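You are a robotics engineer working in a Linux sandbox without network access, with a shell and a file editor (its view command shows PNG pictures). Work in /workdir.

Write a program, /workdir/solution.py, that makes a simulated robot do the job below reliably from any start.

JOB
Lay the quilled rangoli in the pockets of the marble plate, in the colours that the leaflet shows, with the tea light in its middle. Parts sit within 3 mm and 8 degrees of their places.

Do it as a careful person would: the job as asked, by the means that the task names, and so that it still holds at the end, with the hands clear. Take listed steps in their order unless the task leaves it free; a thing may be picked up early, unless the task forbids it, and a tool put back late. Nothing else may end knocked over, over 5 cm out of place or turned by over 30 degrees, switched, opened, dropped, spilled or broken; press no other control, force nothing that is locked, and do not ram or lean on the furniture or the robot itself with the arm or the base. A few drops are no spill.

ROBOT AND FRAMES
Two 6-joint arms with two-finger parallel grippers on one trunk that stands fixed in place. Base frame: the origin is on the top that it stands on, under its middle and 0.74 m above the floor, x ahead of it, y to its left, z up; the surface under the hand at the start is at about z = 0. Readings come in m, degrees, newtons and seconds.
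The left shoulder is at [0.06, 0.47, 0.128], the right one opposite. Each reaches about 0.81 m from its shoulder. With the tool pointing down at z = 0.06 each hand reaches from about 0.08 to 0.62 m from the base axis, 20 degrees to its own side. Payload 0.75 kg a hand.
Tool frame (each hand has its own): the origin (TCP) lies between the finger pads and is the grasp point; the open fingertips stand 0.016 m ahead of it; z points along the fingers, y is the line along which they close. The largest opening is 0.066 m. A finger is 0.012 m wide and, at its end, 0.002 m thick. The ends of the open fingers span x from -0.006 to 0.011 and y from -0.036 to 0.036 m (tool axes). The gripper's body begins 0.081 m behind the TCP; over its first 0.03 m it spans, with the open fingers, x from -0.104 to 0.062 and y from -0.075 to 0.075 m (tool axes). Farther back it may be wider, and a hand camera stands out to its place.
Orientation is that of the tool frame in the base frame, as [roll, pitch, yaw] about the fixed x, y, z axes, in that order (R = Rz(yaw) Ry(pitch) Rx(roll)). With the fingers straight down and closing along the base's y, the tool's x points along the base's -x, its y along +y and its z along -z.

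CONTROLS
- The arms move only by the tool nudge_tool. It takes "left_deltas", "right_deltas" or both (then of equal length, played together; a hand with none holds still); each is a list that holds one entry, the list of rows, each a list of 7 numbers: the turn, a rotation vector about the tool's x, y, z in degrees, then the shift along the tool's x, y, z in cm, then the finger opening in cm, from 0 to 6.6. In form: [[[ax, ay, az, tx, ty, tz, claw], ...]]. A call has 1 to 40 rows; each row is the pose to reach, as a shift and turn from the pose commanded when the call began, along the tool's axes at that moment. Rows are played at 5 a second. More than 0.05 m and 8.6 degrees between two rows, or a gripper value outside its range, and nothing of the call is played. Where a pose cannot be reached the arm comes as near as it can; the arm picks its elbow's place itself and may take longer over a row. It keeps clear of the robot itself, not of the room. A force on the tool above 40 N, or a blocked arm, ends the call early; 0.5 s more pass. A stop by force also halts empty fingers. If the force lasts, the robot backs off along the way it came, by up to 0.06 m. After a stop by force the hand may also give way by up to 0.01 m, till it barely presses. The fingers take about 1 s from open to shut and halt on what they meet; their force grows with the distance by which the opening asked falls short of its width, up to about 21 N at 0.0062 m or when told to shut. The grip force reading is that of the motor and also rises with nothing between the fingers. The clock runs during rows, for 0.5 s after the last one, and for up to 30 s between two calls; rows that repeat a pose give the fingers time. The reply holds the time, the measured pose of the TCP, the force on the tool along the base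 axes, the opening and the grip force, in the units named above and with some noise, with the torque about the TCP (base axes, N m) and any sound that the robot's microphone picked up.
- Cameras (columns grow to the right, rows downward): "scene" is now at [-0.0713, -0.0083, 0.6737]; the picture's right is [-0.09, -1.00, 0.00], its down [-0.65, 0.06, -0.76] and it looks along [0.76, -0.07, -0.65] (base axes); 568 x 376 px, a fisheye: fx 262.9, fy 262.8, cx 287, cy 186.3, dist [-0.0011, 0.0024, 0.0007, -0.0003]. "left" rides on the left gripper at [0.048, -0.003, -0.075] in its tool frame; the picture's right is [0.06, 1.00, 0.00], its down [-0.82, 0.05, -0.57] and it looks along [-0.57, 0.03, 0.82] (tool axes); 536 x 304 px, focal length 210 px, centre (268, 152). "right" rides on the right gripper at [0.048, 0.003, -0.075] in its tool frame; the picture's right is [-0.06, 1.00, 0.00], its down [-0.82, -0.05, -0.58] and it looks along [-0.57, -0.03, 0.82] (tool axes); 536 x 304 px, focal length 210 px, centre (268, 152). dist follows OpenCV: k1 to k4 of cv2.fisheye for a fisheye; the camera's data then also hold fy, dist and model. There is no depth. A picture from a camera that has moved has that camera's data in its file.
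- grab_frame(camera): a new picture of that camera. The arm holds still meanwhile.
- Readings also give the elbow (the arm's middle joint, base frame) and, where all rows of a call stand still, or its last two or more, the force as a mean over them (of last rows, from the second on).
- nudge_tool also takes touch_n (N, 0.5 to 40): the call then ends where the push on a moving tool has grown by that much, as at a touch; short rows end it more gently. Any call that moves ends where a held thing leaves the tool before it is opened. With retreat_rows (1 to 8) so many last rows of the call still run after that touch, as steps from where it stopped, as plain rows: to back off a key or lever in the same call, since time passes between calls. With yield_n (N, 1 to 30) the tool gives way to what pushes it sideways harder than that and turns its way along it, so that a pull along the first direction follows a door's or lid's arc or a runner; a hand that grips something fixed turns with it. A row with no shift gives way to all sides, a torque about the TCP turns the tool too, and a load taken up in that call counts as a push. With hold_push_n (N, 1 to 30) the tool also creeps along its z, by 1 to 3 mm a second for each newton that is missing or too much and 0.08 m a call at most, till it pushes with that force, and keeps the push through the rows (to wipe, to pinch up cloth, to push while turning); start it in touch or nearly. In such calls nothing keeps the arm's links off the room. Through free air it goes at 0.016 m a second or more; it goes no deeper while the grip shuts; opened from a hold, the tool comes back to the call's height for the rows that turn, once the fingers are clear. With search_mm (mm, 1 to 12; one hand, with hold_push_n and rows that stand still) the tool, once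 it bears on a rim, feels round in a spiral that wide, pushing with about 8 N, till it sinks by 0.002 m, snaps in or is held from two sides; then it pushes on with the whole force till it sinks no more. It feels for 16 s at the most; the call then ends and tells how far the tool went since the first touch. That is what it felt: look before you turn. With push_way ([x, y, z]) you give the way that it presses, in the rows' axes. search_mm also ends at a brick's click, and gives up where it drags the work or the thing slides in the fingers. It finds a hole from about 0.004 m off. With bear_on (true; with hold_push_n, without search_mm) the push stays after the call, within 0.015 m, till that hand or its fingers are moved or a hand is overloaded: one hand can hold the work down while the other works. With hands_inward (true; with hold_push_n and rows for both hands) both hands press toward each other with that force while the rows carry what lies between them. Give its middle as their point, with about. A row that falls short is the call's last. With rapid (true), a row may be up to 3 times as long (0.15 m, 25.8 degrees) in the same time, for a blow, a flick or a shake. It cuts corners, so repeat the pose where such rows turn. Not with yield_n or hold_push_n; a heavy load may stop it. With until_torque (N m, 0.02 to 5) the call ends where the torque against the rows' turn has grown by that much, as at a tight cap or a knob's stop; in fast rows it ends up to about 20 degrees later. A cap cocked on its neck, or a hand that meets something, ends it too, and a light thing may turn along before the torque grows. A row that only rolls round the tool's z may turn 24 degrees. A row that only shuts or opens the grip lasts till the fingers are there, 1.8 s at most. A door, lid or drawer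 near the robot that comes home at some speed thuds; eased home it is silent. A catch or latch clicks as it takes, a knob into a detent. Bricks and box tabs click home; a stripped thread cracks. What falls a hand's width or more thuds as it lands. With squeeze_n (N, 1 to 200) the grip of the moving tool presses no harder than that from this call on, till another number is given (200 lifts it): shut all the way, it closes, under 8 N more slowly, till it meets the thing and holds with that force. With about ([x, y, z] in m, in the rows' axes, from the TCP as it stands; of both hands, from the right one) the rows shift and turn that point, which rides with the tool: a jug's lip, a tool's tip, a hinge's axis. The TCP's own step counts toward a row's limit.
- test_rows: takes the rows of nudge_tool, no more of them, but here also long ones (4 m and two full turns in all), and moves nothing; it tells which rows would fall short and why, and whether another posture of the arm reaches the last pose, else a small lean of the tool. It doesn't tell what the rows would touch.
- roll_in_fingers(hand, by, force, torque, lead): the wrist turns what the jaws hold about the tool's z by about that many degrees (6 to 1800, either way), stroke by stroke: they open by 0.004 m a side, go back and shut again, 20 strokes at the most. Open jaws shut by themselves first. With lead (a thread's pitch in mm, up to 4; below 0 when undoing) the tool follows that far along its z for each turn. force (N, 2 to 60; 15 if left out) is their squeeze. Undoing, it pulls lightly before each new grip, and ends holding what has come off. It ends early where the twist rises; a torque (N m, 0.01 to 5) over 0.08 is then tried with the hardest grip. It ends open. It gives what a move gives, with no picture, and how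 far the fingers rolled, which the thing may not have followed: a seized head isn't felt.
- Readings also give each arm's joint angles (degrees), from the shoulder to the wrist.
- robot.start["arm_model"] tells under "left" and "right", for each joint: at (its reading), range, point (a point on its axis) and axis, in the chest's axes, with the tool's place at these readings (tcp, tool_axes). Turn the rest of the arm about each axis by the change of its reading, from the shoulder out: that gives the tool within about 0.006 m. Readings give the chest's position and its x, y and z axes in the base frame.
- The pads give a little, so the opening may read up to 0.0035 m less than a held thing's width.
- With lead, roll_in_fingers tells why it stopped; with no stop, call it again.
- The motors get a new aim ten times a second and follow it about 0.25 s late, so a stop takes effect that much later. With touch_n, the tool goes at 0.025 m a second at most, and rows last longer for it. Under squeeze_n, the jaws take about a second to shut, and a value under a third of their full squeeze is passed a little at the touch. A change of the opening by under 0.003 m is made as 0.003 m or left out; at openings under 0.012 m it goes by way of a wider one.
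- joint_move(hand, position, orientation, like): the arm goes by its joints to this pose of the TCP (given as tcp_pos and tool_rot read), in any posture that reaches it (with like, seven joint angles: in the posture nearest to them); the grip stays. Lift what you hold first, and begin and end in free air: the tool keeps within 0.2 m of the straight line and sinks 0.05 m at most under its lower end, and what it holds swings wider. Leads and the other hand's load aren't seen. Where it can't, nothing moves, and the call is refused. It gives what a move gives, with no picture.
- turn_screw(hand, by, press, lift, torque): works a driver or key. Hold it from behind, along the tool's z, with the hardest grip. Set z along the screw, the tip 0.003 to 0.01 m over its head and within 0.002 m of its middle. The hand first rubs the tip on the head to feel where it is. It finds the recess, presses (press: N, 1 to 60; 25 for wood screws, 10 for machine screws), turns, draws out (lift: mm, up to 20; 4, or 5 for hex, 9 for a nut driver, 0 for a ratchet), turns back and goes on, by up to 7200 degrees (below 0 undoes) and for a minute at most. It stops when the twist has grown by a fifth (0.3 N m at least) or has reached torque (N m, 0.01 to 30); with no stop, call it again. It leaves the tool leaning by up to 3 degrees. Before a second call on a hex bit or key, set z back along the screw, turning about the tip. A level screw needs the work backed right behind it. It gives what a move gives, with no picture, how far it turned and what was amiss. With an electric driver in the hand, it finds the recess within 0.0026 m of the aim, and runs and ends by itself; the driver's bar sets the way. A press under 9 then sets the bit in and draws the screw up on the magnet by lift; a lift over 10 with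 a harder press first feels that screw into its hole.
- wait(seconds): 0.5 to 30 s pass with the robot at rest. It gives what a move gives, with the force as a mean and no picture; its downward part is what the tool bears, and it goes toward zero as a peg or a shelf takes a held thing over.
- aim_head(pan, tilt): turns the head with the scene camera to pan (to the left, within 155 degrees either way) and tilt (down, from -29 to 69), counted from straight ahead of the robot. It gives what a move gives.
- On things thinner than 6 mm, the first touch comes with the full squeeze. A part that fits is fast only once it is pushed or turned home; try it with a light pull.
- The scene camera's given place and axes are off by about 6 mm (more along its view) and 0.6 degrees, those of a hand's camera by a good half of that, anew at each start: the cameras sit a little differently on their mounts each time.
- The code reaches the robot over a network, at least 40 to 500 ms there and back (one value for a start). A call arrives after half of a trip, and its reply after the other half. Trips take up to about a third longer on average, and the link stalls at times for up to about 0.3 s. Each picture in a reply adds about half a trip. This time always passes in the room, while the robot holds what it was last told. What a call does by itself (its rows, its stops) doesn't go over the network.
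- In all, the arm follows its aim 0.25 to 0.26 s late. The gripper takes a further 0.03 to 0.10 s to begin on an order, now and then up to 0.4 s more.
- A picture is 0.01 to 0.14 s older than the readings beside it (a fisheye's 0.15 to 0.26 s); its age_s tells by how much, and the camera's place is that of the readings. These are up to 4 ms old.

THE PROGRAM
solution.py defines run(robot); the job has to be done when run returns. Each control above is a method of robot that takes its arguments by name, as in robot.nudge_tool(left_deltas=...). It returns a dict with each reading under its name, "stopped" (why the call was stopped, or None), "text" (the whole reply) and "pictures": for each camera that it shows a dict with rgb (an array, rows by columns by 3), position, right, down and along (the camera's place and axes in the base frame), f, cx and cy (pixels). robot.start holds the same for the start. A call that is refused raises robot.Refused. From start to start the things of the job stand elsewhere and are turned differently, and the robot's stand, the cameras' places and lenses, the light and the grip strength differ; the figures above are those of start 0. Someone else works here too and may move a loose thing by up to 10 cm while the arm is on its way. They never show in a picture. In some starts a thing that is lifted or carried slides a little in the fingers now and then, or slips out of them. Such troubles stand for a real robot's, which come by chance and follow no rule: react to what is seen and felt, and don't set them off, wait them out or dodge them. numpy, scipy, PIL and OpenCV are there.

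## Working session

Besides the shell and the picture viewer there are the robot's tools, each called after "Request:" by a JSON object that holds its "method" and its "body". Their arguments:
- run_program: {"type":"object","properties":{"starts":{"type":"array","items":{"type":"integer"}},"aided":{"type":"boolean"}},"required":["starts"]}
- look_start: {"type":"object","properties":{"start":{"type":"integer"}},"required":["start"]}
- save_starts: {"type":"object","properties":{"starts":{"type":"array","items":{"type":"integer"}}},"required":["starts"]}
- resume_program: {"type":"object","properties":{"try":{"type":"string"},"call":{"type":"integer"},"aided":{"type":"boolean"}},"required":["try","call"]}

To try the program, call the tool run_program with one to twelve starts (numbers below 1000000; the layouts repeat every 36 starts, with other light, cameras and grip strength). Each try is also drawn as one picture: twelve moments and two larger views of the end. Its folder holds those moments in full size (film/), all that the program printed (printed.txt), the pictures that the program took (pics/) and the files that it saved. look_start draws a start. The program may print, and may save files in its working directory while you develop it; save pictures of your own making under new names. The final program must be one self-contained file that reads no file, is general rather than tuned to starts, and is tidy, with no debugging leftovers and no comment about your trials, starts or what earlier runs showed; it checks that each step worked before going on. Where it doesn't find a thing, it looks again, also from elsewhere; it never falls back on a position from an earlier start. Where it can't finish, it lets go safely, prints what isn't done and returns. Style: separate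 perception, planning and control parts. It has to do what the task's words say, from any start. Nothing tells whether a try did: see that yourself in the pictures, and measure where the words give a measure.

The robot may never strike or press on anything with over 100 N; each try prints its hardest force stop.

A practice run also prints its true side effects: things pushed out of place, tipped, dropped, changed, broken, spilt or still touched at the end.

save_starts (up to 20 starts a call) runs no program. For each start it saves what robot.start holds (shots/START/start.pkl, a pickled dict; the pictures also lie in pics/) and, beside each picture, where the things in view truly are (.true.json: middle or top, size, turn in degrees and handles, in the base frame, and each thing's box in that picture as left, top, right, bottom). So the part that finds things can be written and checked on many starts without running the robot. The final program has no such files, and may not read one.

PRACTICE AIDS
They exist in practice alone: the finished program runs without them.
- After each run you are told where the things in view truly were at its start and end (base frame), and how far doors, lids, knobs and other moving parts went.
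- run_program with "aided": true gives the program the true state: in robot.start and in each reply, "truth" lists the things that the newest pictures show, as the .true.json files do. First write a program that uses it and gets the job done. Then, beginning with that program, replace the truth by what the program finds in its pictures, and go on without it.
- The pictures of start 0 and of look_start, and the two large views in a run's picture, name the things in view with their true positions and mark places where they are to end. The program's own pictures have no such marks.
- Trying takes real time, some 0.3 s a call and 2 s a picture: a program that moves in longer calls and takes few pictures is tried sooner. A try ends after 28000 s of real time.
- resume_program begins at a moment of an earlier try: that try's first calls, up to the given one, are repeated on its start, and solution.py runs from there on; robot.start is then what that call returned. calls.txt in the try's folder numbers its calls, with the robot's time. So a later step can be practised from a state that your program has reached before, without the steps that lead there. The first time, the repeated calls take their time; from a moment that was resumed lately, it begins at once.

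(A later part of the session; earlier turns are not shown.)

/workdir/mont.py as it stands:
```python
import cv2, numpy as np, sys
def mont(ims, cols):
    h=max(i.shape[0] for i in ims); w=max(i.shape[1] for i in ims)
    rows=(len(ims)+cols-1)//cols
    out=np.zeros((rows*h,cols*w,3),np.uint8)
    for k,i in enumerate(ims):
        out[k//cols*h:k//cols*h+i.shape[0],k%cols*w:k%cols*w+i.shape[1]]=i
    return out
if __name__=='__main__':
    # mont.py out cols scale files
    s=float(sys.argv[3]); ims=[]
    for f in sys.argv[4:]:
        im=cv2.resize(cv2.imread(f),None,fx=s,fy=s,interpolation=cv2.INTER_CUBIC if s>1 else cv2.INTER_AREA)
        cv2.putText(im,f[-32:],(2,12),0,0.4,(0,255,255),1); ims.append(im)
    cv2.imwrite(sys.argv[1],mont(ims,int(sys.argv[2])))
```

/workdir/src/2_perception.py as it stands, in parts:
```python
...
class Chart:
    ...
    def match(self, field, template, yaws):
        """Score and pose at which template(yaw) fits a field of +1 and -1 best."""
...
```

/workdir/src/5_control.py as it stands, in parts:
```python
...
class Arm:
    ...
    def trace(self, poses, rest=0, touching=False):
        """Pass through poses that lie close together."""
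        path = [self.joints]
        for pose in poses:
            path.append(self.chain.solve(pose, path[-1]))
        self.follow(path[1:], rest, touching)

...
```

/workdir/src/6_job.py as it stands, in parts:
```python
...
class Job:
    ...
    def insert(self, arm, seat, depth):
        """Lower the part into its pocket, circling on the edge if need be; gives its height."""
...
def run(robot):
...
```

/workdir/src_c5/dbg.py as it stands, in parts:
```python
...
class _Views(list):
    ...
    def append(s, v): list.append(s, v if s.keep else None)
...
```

```bash
cd /workdir; python3 summ.py 020_start6 | sed 's/\( look\)\{4,\}/ looks/g; s/INTERRUPTED dropped on purpose[^]]*\]//g; s/ \[ /[/g' | cut -c1-7000
```

```text
## runs/020_start6
 ov0.83 calib 0.94 ov0.83 | v25 hol>0r c1 L-8 g55 DROP rim[336.19 -107.91 56.54]  look | v28 hol>0r c0* STUDY holder 0.48[337. -110.15 14.47] 28.54 112.56 ov0.82 RELAY right 0.29 -25.00 0.00 g57 | v32 hol>0r c0 g55 p0 t1.2 | v36 pin>2l c0 g26 DROP rim [281.12 135.96 60.62]  look | v39 pin>2l c0* STUDY pink petal 0.39 [280.84 136.07 14.12] 45.47 107.86 TRUE petal [286. 135. 22.] 44 mid [281.81 135.64 25.41] ov0.84 RELAY left 0.03 180.00 0.00 g26 | v43 pin>2l c0 g26 p-1 t0.2 | v47 pin>1l c1 L-8 g26 p2o0 t0.4 | v51 pin>3r c1 g26 DROP way[241.9 -143.99 59.98]  look | v54 pin>3r c2* STUDY pink petal 0.41[241.3 -144.95 7.02] 19.14 95.66 TRUE petal[247. -149. 14.] 21 mid[242.88 -150.68 16.67] ov0.85 RELAY right 0.82 0.00 0.00 g26 | v58 pin>3r c1 g26 p0 t0.6 | v62 ora>4l c1 g26 p1 t1.0 | v66 ora>5r c1 g26 DROP plate [304.28 -55.36 58.82]  look | v69 ora>5r c1* STUDY orange petal 0.37 [305.39 -54.83 13.71] 3.33 75.24 ov0.85 RELAY right 0.57 0.00 0.00 g26 | v73 ora>5r c1 g26 face0.3491487 face0.33649644 p4o3o2o2 t0.6 | v77 ora>6r c1 g26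 p0 t1.3 | v81 gre>9l c0 g18 DROP rim [253.94 133.75 59.9 ]  look | v84 gre>8l c0* STUDY green leaf 0.36 [258.03 135.71 6.29] 44.82 19.16 TRUE leaf [260. 141. 11.] 43 mid [255.99 140.59 11.61] ov0.88 RELAY left 0.33 0.00 0.00 g42 g0 | v88 gre>8l c0* STUDY green leaf 0.42 [252.21 143.92 -0.06] 8.35 11.84 TRUE leaf [256. 146. 8.] 0 mid [252.95 144.72 7.36] ov0.88 RELAY left 0.29 0.00 0.00 g32 g33 | v92 gre>8l c0* STUDY green leaf 0.45 [252.17 143.37 -1.3 ] 9.10 11.36 TRUE leaf [256. 146. 8.] 0 mid [253.07 144.14 6.11] ov0.88 RELAY left 0.28 0.00 0.00 STOPPED stopped in row 3 (left hand): the force on the tool passed its limit at 43 N (the readings are from af INTERRUPTED stopped in row 3 (left hand): the force on the tool passed its limit at 43 N (the readings are fro look | v97 gre>8l c0* STUDY green leaf 0.40 [252.78 143.47 -0.72] 8.18 11.72 TRUE leaf [256. 146. 8.] 0 mid [253.53 144.23 6.7 ] ov0.88 RELAY left 0.28 0.00 0.00 g32 g31 | v101 gre>8l c0* STUDY green leaf 0.39 [252.72 143.7 -0.41] 9.04 11.18 TRUE leaf [256. 146. 8.] 0 mid [253.49 144.6 7. ] ov0.87 RELAY left 0.28 0.00 0.00 STOPPED stopped in row 4 (left hand): the force on the tool passed its limit at 41 N (the readings are from af INTERRUPTED stopped in row 4 (left hand): the force on the tool passed its limit at 41 N (the readings are fro look | v106 gre>8l c0* STUDY green leaf 0.40 [252.6 143.11 -0.59] 9.16 11.35 TRUE leaf [256. 146. 8.] 0 mid [253.33 144.05 6.82] ov0.87 RELAY left 0.28 0.00 0.00 g31 g33 | v110 gre>8l c0* STUDY green leaf 0.44 [252.3 143.52 -1.19] 8.82 11.67 TRUE leaf [256. 146. 8.] 0 mid [253.19 144.26 6.22] ov0.88 RELAY left 0.28 0.00 0.00 STOPPED stopped in row 4 (left hand): the force on the tool passed its limit at 42 N (the readings are from af INTERRUPTED stopped in row 4 (left hand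): the force on the tool passed its limit at 42 N (the readings are fro look | v115 gre>8l c0* STUDY green leaf 0.46 [252.35 143.72 -1.06] 8.68 11.66 TRUE leaf [256. 146. 8.] 0 mid [253.19 144.48 6.35] ov0.88 RELAY left 0.28 0.00 0.00 g31 g31 | v119 gre>8l c0* STUDY green leaf 0.44 [252.67 143.49 -0.22] 9.14 11.10 TRUE leaf [256. 146. 8.] 0 mid [253.35 144.47 7.18] ov0.88 RELAY left 0.28 0.00 0.00 g32 g34 | v123 gre>8l c0* STUDY green leaf 0.42 [252.21 143.04 -1.4 ] 8.88 11.53 TRUE leaf [256. 146. 8.] 0 mid [253.11 143.77 6.01] ov0.88 RELAY left 0.28 0.00 0.00 STOPPED stopped in row 4 (left hand): the force on the tool passed its limit at 43 N (the readings are from af INTERRUPTED stopped in row 4 (left hand): the force on the tool passed its limit at 43 N (the readings are fro look | v128 gre>8l c0* STUDY green leaf 0.42 [252.43 143.62 -0.53] 9.52 11.15 TRUE leaf [256. 146. 8.] 0 mid [253.23 144.57 6.87] ov0.88 RELAY left 0.28 0.00 0.00 STOPPED stopped in row 4 (left hand): the force on the tool passed its limit at 45 N (the readings are from af INTERRUPTED stopped in row 4 (left hand): the force on the tool passed its limit at 45 N (the readings are fro look | v133 gre>8l c0* STUDY green leaf 0.47 [252.46 143.57 -0.4 ] 9.94 10.82 TRUE leaf [256. 146. 8.] 0 mid [253.29 144.56 6.99] ov0.89 RELAY left 0.28 0.00 0.00 g33 g31 | v137 gre>8l c0* STUDY green leaf 0.44 [252.64 144.14 -0.1 ] 9.56 11.55 TRUE leaf [256. 146. 8.] 0 mid [253.46 145.08 7.29] ov0.89 RELAY left 0.28 0.00 0.00 g32 g31 | v141 gre>8l c0* STUDY green leaf 0.49 [252.56 144.05 -0.57] 9.63 11.35 TRUE leaf [256. 146. 8.] 0 mid [253.43 144.95 6.82] ov0.89 RELAY left 0.28 0.00 0.00 g32 g31 | v145 gre>8l c0* STUDY green leaf 0.50 [251.1 144.4 4.42] 14.12 9.81 TRUE leaf [256. 146. 8.] 0 mid [252.33 145.75 11.69] ov0.89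 RELAY left 0.27 0.00 0.00 g35 g18 | v149 gre>9l c0 g18 p1 t0.8 | v153 gre>8l c0 g18 p-1 t0.7 | v157 gre>7l c0 g18 DROP plate [234.8 61.33 58.41]  look look look | v162 gre>10l c0* STUDY green leaf 0.44 [235.53 60.64 11.93] 1.79 114.09 TRUE leaf [239. 62. 22.] 0 mid [235.76 60.66 19.43] TRUE leaf [216. 53. 17.] 0 mid [235.76 60.66 19.43] ov0.87 RELAY left 8.46 180.00 0.00 g18 | v166 gre>7l c0 g18 p4o0 t0.9 | v170 gre>10r c0 g18 p4o-0 t2.2 | v174 gre>11r c0 g18 DROP way[281.34 -209.27 58.2 ]  look | v177 gre>11r c0* STUDY green leaf 0.36[281.18 -209.19 6.14] 4.70 87.66 TRUE leaf[284. -209. 12.] 0 mid[281.25 -208.58 13.62] | v180 gre>11r c0 g18 p1 t1.0 | v184 gre>12r c1 g18 p1 t0.7 | v188 blu>14l c0 room3 | v189 blu>14l c0 insp(0.88,0.70) room5 g22 | v191 blu>14l c0 g22 DROP rim [227.99 115.49 59.56]  look | v194 blu>14l c0* STUDY blue coil 0.31 [224.29 120.61 12.53] 85.73 -52.41 TRUE coil [223. 128. 12.] 90 mid [219.72 126.54 13.09] | v197 blu>14l c8* STUDY blue coil 0.28 [224.51 121.68 12.97] 84.25 -54.07 TRUE coil [223. 128. 12.] 90 mid [220.13 127.72 13.73] | v200 blu>14l c8* STUDY blue coil 0.28 [224.23 120.62 13.11] 84.53 -53.36 TRUE coil [223. 127. 12.] 90 mid [219.78 126.61 13.83] | v203 blu>14l c8* STUDY blue coil 0.27 [223.17 119.37 12.79] 84.41 -52.47 TRUE coil [222. 126. 12.] 90 mid [218.63 125.29 13.53] | v206 blu>14l c8* STUDY blue coil 0.30 [221.38 117.04 12.83] 84.79 -52.62 TRUE coil [220. 124. 12.] 90 mid [216.84 122.98 13.51] | v209 blu>14l c8* STUDY blue coil 0.28 [225.25 112.98 10.25] 61.01 -53.40 TRUE coil [225. 118. 13.] 59 mid [221.33 118.25 13.88] | v212 blu>14l c0* STUDY blue coil inf look | v216 blu>14l c0* STUDY blue coil 0.31 [189.08 180.54 17.07] 88.03 -101.15 TRUE coil [194. 188. 16.] 90 mid [190.53 187.89 17.32] | v219 blu>14l c0* STUDY blue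 coil 0.41 [191.04 163.13 16.85] 87.90 -95.74 TRUE coil [195. 171. 15.] 90 mid [191.79 170.59 17.12] | v222 blu>14l c0* STUDY blue coil 0.39 [192.83 147.72 16.88] 87.50 -88.82 TRUE coil [196. 156. 15.] 90 mid [192.67 155.21 17.21] | v225 blu>14l c0* STUDY blue coil 0.38 [194.79 133.34 16.87] 87.94 -86.07 TRUE coil [198. 141. 15.] 90 mid [194.28 140.82 17.14] | v228 blu>14l c8* STUDY blue coil 0.41 [196.27 120.41 17.4 ] 87.30 -82.86 TRUE coil [199. 129. 15.] 90 mid [195.34 127.85 17.75] | v231 blu>14l c8* STUDY blue coil 0.27 [184.35 86.94 12.95]
```

```bash
cd /workdir && cat > summ2.py <<'E'
import sys,re,subprocess
t=subprocess.run(['python3','summ.py',sys.argv[1]],capture_output=True,text=True).stdout
t=re.sub(r'INTERRUPTED dropped on purpose[^]]*\]','',t)
t=re.sub(r'STOPPED stopped in row \d+ \(\w+ hand\): the force on the tool passed its limit at (\d+) N.{0,200}?(?= look| \||$)',r'F\1N',t)
t=re.sub(r'( look)+',lambda m:f' lk{len(m.group(0))//5}',t)
t=re.sub(r'-?\d+\.\d*(?=[^\[\]]*\])',lambda m:str(round(float(m.group(0)))),t)
t=re.sub(r' ov0\.\d+','',t); t=re.sub(r'\[ +','[',t); t=re.sub(r' +\]',']',t)
t=re.sub(r'STUDY [a-z ]+? (?=[\di])','S',t); t=re.sub(r'RELAY (\w)\w+ [\d.]+ (-?\d+)\.00 (-?\d+)\.00',r'R\1\2,\3',t)
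t=re.sub(r'\] (\d+)\.\d+ (-?\d+)\.\d+',r']t\1y\2',t); t=t.replace('TRUE ','T').replace('mid ','m')
E=t.split(' | '); a,b=(int(x) for x in sys.argv[2:4])
out=[];last=None;rep=0
for e in E:
    m=re.match(r'v(\d+) (\S+)',e)
    if m and not a<=int(m.group(1))<=b: continue
    key=m and (m.group(2)[:3],'*' in e)
    rep=rep+1 if key==last and key and key[1] else 0; last=key
    if rep<3: out.append(e)
    elif rep==3: out.append('...')
print(' | '.join(out))
E
python3 summ2.py 020_start6 231 2000 | cut -c1-3500; echo; python3 summ2.py 020_start8 0 2000 | cut -c1-6000
```

```text
## runs/020_start6
 calib 0.94 | v231 blu>14l c8* S0.27 [184 87 13]t85y-62 | v234 blu>14l c8* S0.43 [173 77 12]t87y145 Tcoil [182 74 12] 90 m[179 73 12] | v237 blu>14l c8* S0.28 [155 90 11]t88y-36 | ... | v276 yel>16l c0 | v277 yel>16l c0 g22 DROP plate [300 93 60]  lk1 | v280 yel>16l c0* S0.52 [300 94 24]t2y162 Tcoil [304 94 32] 0 m[300 94 32] Tleaf [298 95 17] 0 m[300 94 32] Rl150,0 g22 | v284 yel>16l c0 g22 plate(109,1.00,2.25,-2.6) p0 t0.4 | v288 yel>17r c0 g22 p2o0 face0.48883447 t2.1 | v292 yel>18r c2 L8 g22 DROP way [366 -125 58]  lk1 | v295 yel>18r c0* S0.32 [365 -124 3]t3y16 | v298 yel>18r c0 room10 | v299 yel>18r c0 insp(0.87,0.73) g22 p0 t1.0 | v303 tea>19r c0 g37 DROP rim [314 -126 57]  lk6 | v311 tea>19r c0 insp(0.00,0.81) | v312 tea>19r c0* S16.14 [292 -98 24]t70y-132 lk3 | v318 tea>19r c0 insp(0.61,0.87) | v319 tea>19r c0* S16.57 [284 -98 33]t68y-135 lk3 | v325 tea>19r c0 insp(0.00,0.80) | v326 tea>19r c0* S16.81 [289 -100 28]t77y-131 lk3 | v332 tea>19r c0 insp(0.00,0.90) | v333 tea>19r c0* S16.46 [291 -101 25]t74y-130 lk3 | v339 tea>19r c0 insp(0.00,0.84) | v340 tea>19r c0* S16.27 [290 -101 28]t75y-130 lk3 | v346 tea>19r c0 insp(0.00,0.87) | v347 tea>19r c0* S16.95 [290 -101 28]t80y-128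 lk3 | v353 tea>19r c0 insp(0.59,0.83) | v354 tea>19r c0* S16.21 [288 -101 31]t68y-127 lk3 | v360 tea>19r c0 insp(0.62,0.88) | v361 tea>19r c0* S16.69 [286 -97 28]t69y-127 lk3 | v367 tea>19r c0 insp(0.00,0.84) REVIEW min 0.6 nan 1 argmin 13 lk1 | v371 blu>15r c0 g22 p0 face0.36497778 t1.1 lk5 | v381 blu>14l c0 insp(0.81,0.50) | v382 blu>14l c0* S0.37 [164 43 12]t81y-25 Tcoil [161 46 12] 90 m[158 46 13] | v385 blu>14l c8* S0.31 [171 38 9]t61y-19 Tcoil [168 41 13] 58 m[165 40 13] | v388 blu>14l c0* S0.36 [166 46 12]t86y-26 Tcoil [163 51 12] 90 m[159 50 12] | ... | v466 tea>19r c0 insp(0.00,0.87) | v467 tea>19r c0* S19.01 [289 -88 35]t89y-150 lk3 | v473 tea>19r c0 insp(0.00,0.82) | v474 tea>19r c0* S16.65 [293 -98 28]t86y-130 lk3 | v480 tea>19r c0 insp(0.00,0.86) | v481 tea>19r c0* S16.39 [288 -98 33]t79y-132 lk3 | v487 tea>19r c0 insp(0.00,0.78) | v488 tea>19r c0* S16.72 [288 -90 31]t52y-155 lk3 | v494 tea>19r c0 insp(0.00,0.86) | v495 tea>19r c0* S16.52 [286 -99 33]t61y-130 lk3 | v501 tea>19r c0 insp(0.00,0.86) | v502 tea>19r c0* S16.49 [291 -101 25]t73y-130 lk3 | v508 tea>19r c0 insp(0.64,0.84) | v509 tea>19r c0* S16.58 [291 -101 27]t76y-123 lk3 | v515 tea>19r c0 insp(0.00,0.83) | v516 tea>19r c0* S16.53 [293 -95 31]t46y-119 lk3 | v522 tea>19r c0 insp(0.00,0.89) | v523 tea>19r c0* S16.46 [291 -95 29]t72y-131 lk3 REVIEW min 0.6 nan 1 argmin 13 lk22 | v553 blu>14l c0 insp(0.68,0.39) | v554 blu>14l c0* S0.39 [172 30 12]t89y-5 Tcoil [169 31 11] 90 m[165 31 12] | v557 blu>14l c8* S0.41 [166 29 12]t87y-7 Tcoil [162 30 12] 90 m[159 30 13] | v560 blu>14l c8* S0.39 [164 36 12]t86y-20 Tcoil [160 39 12] 90 m[157 39 13] | ... | v579 blu>14l c0 g22 p1o1 t1.8 | v583 blu>13l c2 L8 g22 p3o-1 t1.2 | v587 tea>19r c0 insp(0.66,0.39) | v588 tea>19r c0* S18.53 [286 -95 40]t76y-140 lk3 | v594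 tea>19r c0 insp(0.00,0.89) | v595 tea>19r c0* S16.90 [292 -99 23]t57y-132 lk3 | v601 tea>19r c0 insp(0.64,0.87) | v602 tea>19r c0* S16.15 [292 -101 24]t66y-119 lk3 | v608 tea>19r c0 insp(0.64,0.82) | v609 tea>19r c0* S16.67 [292 -100 24]t64y-130 lk3 | v615 tea>19r c0 insp(0.00,0.82) | v616 tea>19r c0* S16.92 [291 -100 23]t62y-123 lk3 | v622 tea>19r c0 insp(0.62,0.88) | v623 tea>19r c0* S16.79 [294 -101 22]t58y-115 lk3 | v629 tea>19r c0 insp(0.00,0.87) | v630 tea>19r c0* S16.71 [287 -94 28]t6


## runs/020_start8
 calib 0.43 | v25 hol>0r c2 L-8 g55 DROP rim [370 -57 58]  lk1 | v28 hol>0r c2 L-8* S0.32 [369 -56 14]t0y79 Rr330,0 g55 | v32 hol>0l c0 g55 p1o1 t0.6 | v36 pin>1l c0 g25 DROP rim [331 177 60]  lk1 | v39 pin>3l c0* S0.46 [316 202 16]t89y0 Tpetal [306 196 10] 90 m[308 194 12] | v42 pin>3l c0* S0.39 [317 196 14]t87y1 Tpetal [306 189 10] 90 m[309 188 11] | v45 pin>3l c0* S0.38 [317 188 16]t89y-0 Tpetal [307 196 10] 90 m[310 195 12] | ... | v104 pin>1l c0 room1 | v105 pin>2l c1 g25 p1o1 LAIDTILT6 t5.9 REJECTED g25 | v109 pin>2l c1 g25 p-0 t0.1 | v113 pin>1l c8 room1 room1 g25 | v115 pin>1l c0 room7 | v116 pin>1l c8 room7 room6 g25 | v118 pin>1l c0 room10 | v119 pin>1l c2 room10 room9 g25 p-0 t0.3 | v123 pin>3r c1 g25 DROP way [282 -110 59]  lk1 | v126 pin>3r c1* S0.38 [282 -110 8]t36y100 Tpetal [284 -111 19] 37 m[284 -112 19] Rr180,0 g26 | v130 ora>4l c1 | v131 ora>4l c1 g25 p4o4o1 t0.7 | v135 ora>6r c1 g25 DROP plate [338 -18 61]  lk1 | v138 ora>5l c1 L-8* S0.37 [338 -16 13]t0y76 Rl180,-8 g25 | v142 ora>5l c0 g25 p1 t0.6 | v146 ora>6r c1 g25 p1 t0.5 | v150 gre>9l c0 g18 DROP rim [359 178 59]  lk1 | v153 gre>9l c0* S0.45 [371 180 11]t89y-65 Tleaf [375 184 10] 90 m[378 183 11] | v156 gre>9l c0* S0.37 [364 179 10]t88y-35 Tleaf [365 186 9] 90 m[368 186 11] | v159 gre>9l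 c0* S0.36 [362 176 11]t88y-29 Tleaf [363 183 9] 90 m[366 182 11] | ... | v294 blu>14l c0 g22 DROP rim [329 183 60]  lk1 | v297 blu>14l c0* S0.30 [327 218 3]t4y-97 Tcoil [324 219 8] 180 m[327 219 10] | v300 blu>14l c0* S0.17 [393 285 5]t1y-163 Tcoil [390 286 12] 0 m[394 285 12] | v303 blu>14l c0 room0 | v304 blu>14l c0 g22 p1 t0.2 | v308 blu>13l c1 L-8 room2 | v309 blu>13l c9 L-8 room2 room1 g22 | v311 blu>13l c1 L-8 g22 INHANDTILT179 p0 LAIDTILT180 t1.0 | v315 blu>15r c0 g22 p1 t1.6 | v319 yel>16l c0 | v320 yel>16l c0 g22 DROP plate [328 106 59]  lk1 | v323 yel>17l c0* S0.48 [321 109 28]t89y-7 Tcoil [312 110 26] 90 m[314 110 28] Tpetal [288 107 17] 0 m[314 110 28] | v326 yel>17l c0* S0.35 [321 107 26]t89y-9 Tcoil [312 110 25] 90 m[314 109 27] | v329 yel>17l c0* S0.35 [339 104 27]t86y-9 Tcoil [330 106 25] 90 m[332 105 27] | ... | v336 yel>16l c0 g22 held(-0.7,0.2,0.1,-0,-0,-4) INHANDTILT3 p0 t0.4 | v340 yel>18r c0 g22 p3o2o5o1 t0.7 | v344 yel>17r c1 L-8 g22 DROP way [330 -310 58]  lk1 | v347 yel>17r c1 L-8* S0.17 [331 -309 3]t0y-114 Tcoil [333 -308 12] 0 m[331 -309 11] | v350 yel>17r c1 L-8* S10.39 [299 -586 14]t41y-142 lk3 | v356 yel>17r c1 L-8* S8.35 [361 -538 14]t26y-19 | v359 yel>17r c1 L-8 g22 p4o1 t0.5 | v363 tea>19r c2 L-8 g37 DROP rim [349 -67 56]  lk47 REVIEW min 0.6 nan 1 argmin 9 lk4 | v418 pin>3r c0 g25 p1 t0.3 | v422 gre>11r c0 g18 p1 t0.4 | v426 gre>10r c0 g18 p1 t0.5 | v430 gre>12r c4 g18 DROP plate [325 -2 63]  lk1 | v433 gre>9l c0* S0.50 [364 215 12]t88y-3 Tleaf [362 224 9] 90 m[364 222 12] | v436 gre>9l c8* S0.33 [364 198 10]t89y177 Tleaf [361 206 9] 90 m[364 205 10] | v439 gre>9l c8* S0.36 [364 197 11]t88y177 Tleaf [361 206 9] 90 m[364 205 11] | ... | v615 gre>9l c0 g18 p1 t1.6 lk2 | v621 gre>8l c0 g18 p1 t1.1 | v625 gre>7l c0 insp(0.70,0.35) | v626 gre>7l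 c0* S0.30 [362 190 10]t89y-11 Tleaf [360 198 9] 90 m[363 197 10] | v629 gre>7l c8* S0.49 [361 186 12]t87y-14 Tleaf [357 179 9] 90 m[359 179 12] | v632 gre>7l c8* S0.32 [363 188 10]t88y-14 Tleaf [362 196 9] 90 m[364 195 10] | ...
```

```bash
cd /workdir && cat pics.py; python3 - <<'E'
import re,glob,numpy as np
F=[]
for f in glob.glob('/workdir/runs/01[79]*/trace.txt'):
    L=open(f).read().splitlines()
    for i,l in enumerate(L):
        if re.search(r'\] grip ',l):
            j=i-1; S=[]
            while 'settle' in L[j]:
                S.insert(0,[float(x) for x in L[j].split('settle')[1].strip(' []').split()]); j-=1
            F.append(S)
import collections
print(collections.Counter(len(s) for s in F))
print(np.percentile([s[1][2] for s in F if len(s)>1],[0,1,5,50,95,99,100]).round(1), np.percentile([s[0][2] for s in F],[0,1,5,50,95,99,100]).round(1))
E
python3 pics.py 020_start6:304,312,313,314 020_start8:364,365
```

```text
import sys,glob,cv2
from mont import mont
ims=[]
for a in sys.argv[1:]:
    r,vs=a.split(':'); F=sorted(glob.glob(f'runs/{r}/pics/*.png'))[3:]
    for v in vs.split(','):
        im=cv2.imread(F[int(v)]); im=cv2.resize(im,(536,304)); cv2.putText(im,f'{r} {v}',(4,14),0,.5,(0,255,255),1); ims.append(im)
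cv2.imwrite('v/a.png',mont(ims,3 if len(ims)>4 else 2))
Counter({3: 59, 2: 50, 5: 47, 4: 36, 6: 3, 7: 3})
[-4.3 -1.6 -0.8  0.7  2.3  6.1 72. ] [-4.5 -3.8 -2.6 -0.8  0.7  5.1 69.2]
```

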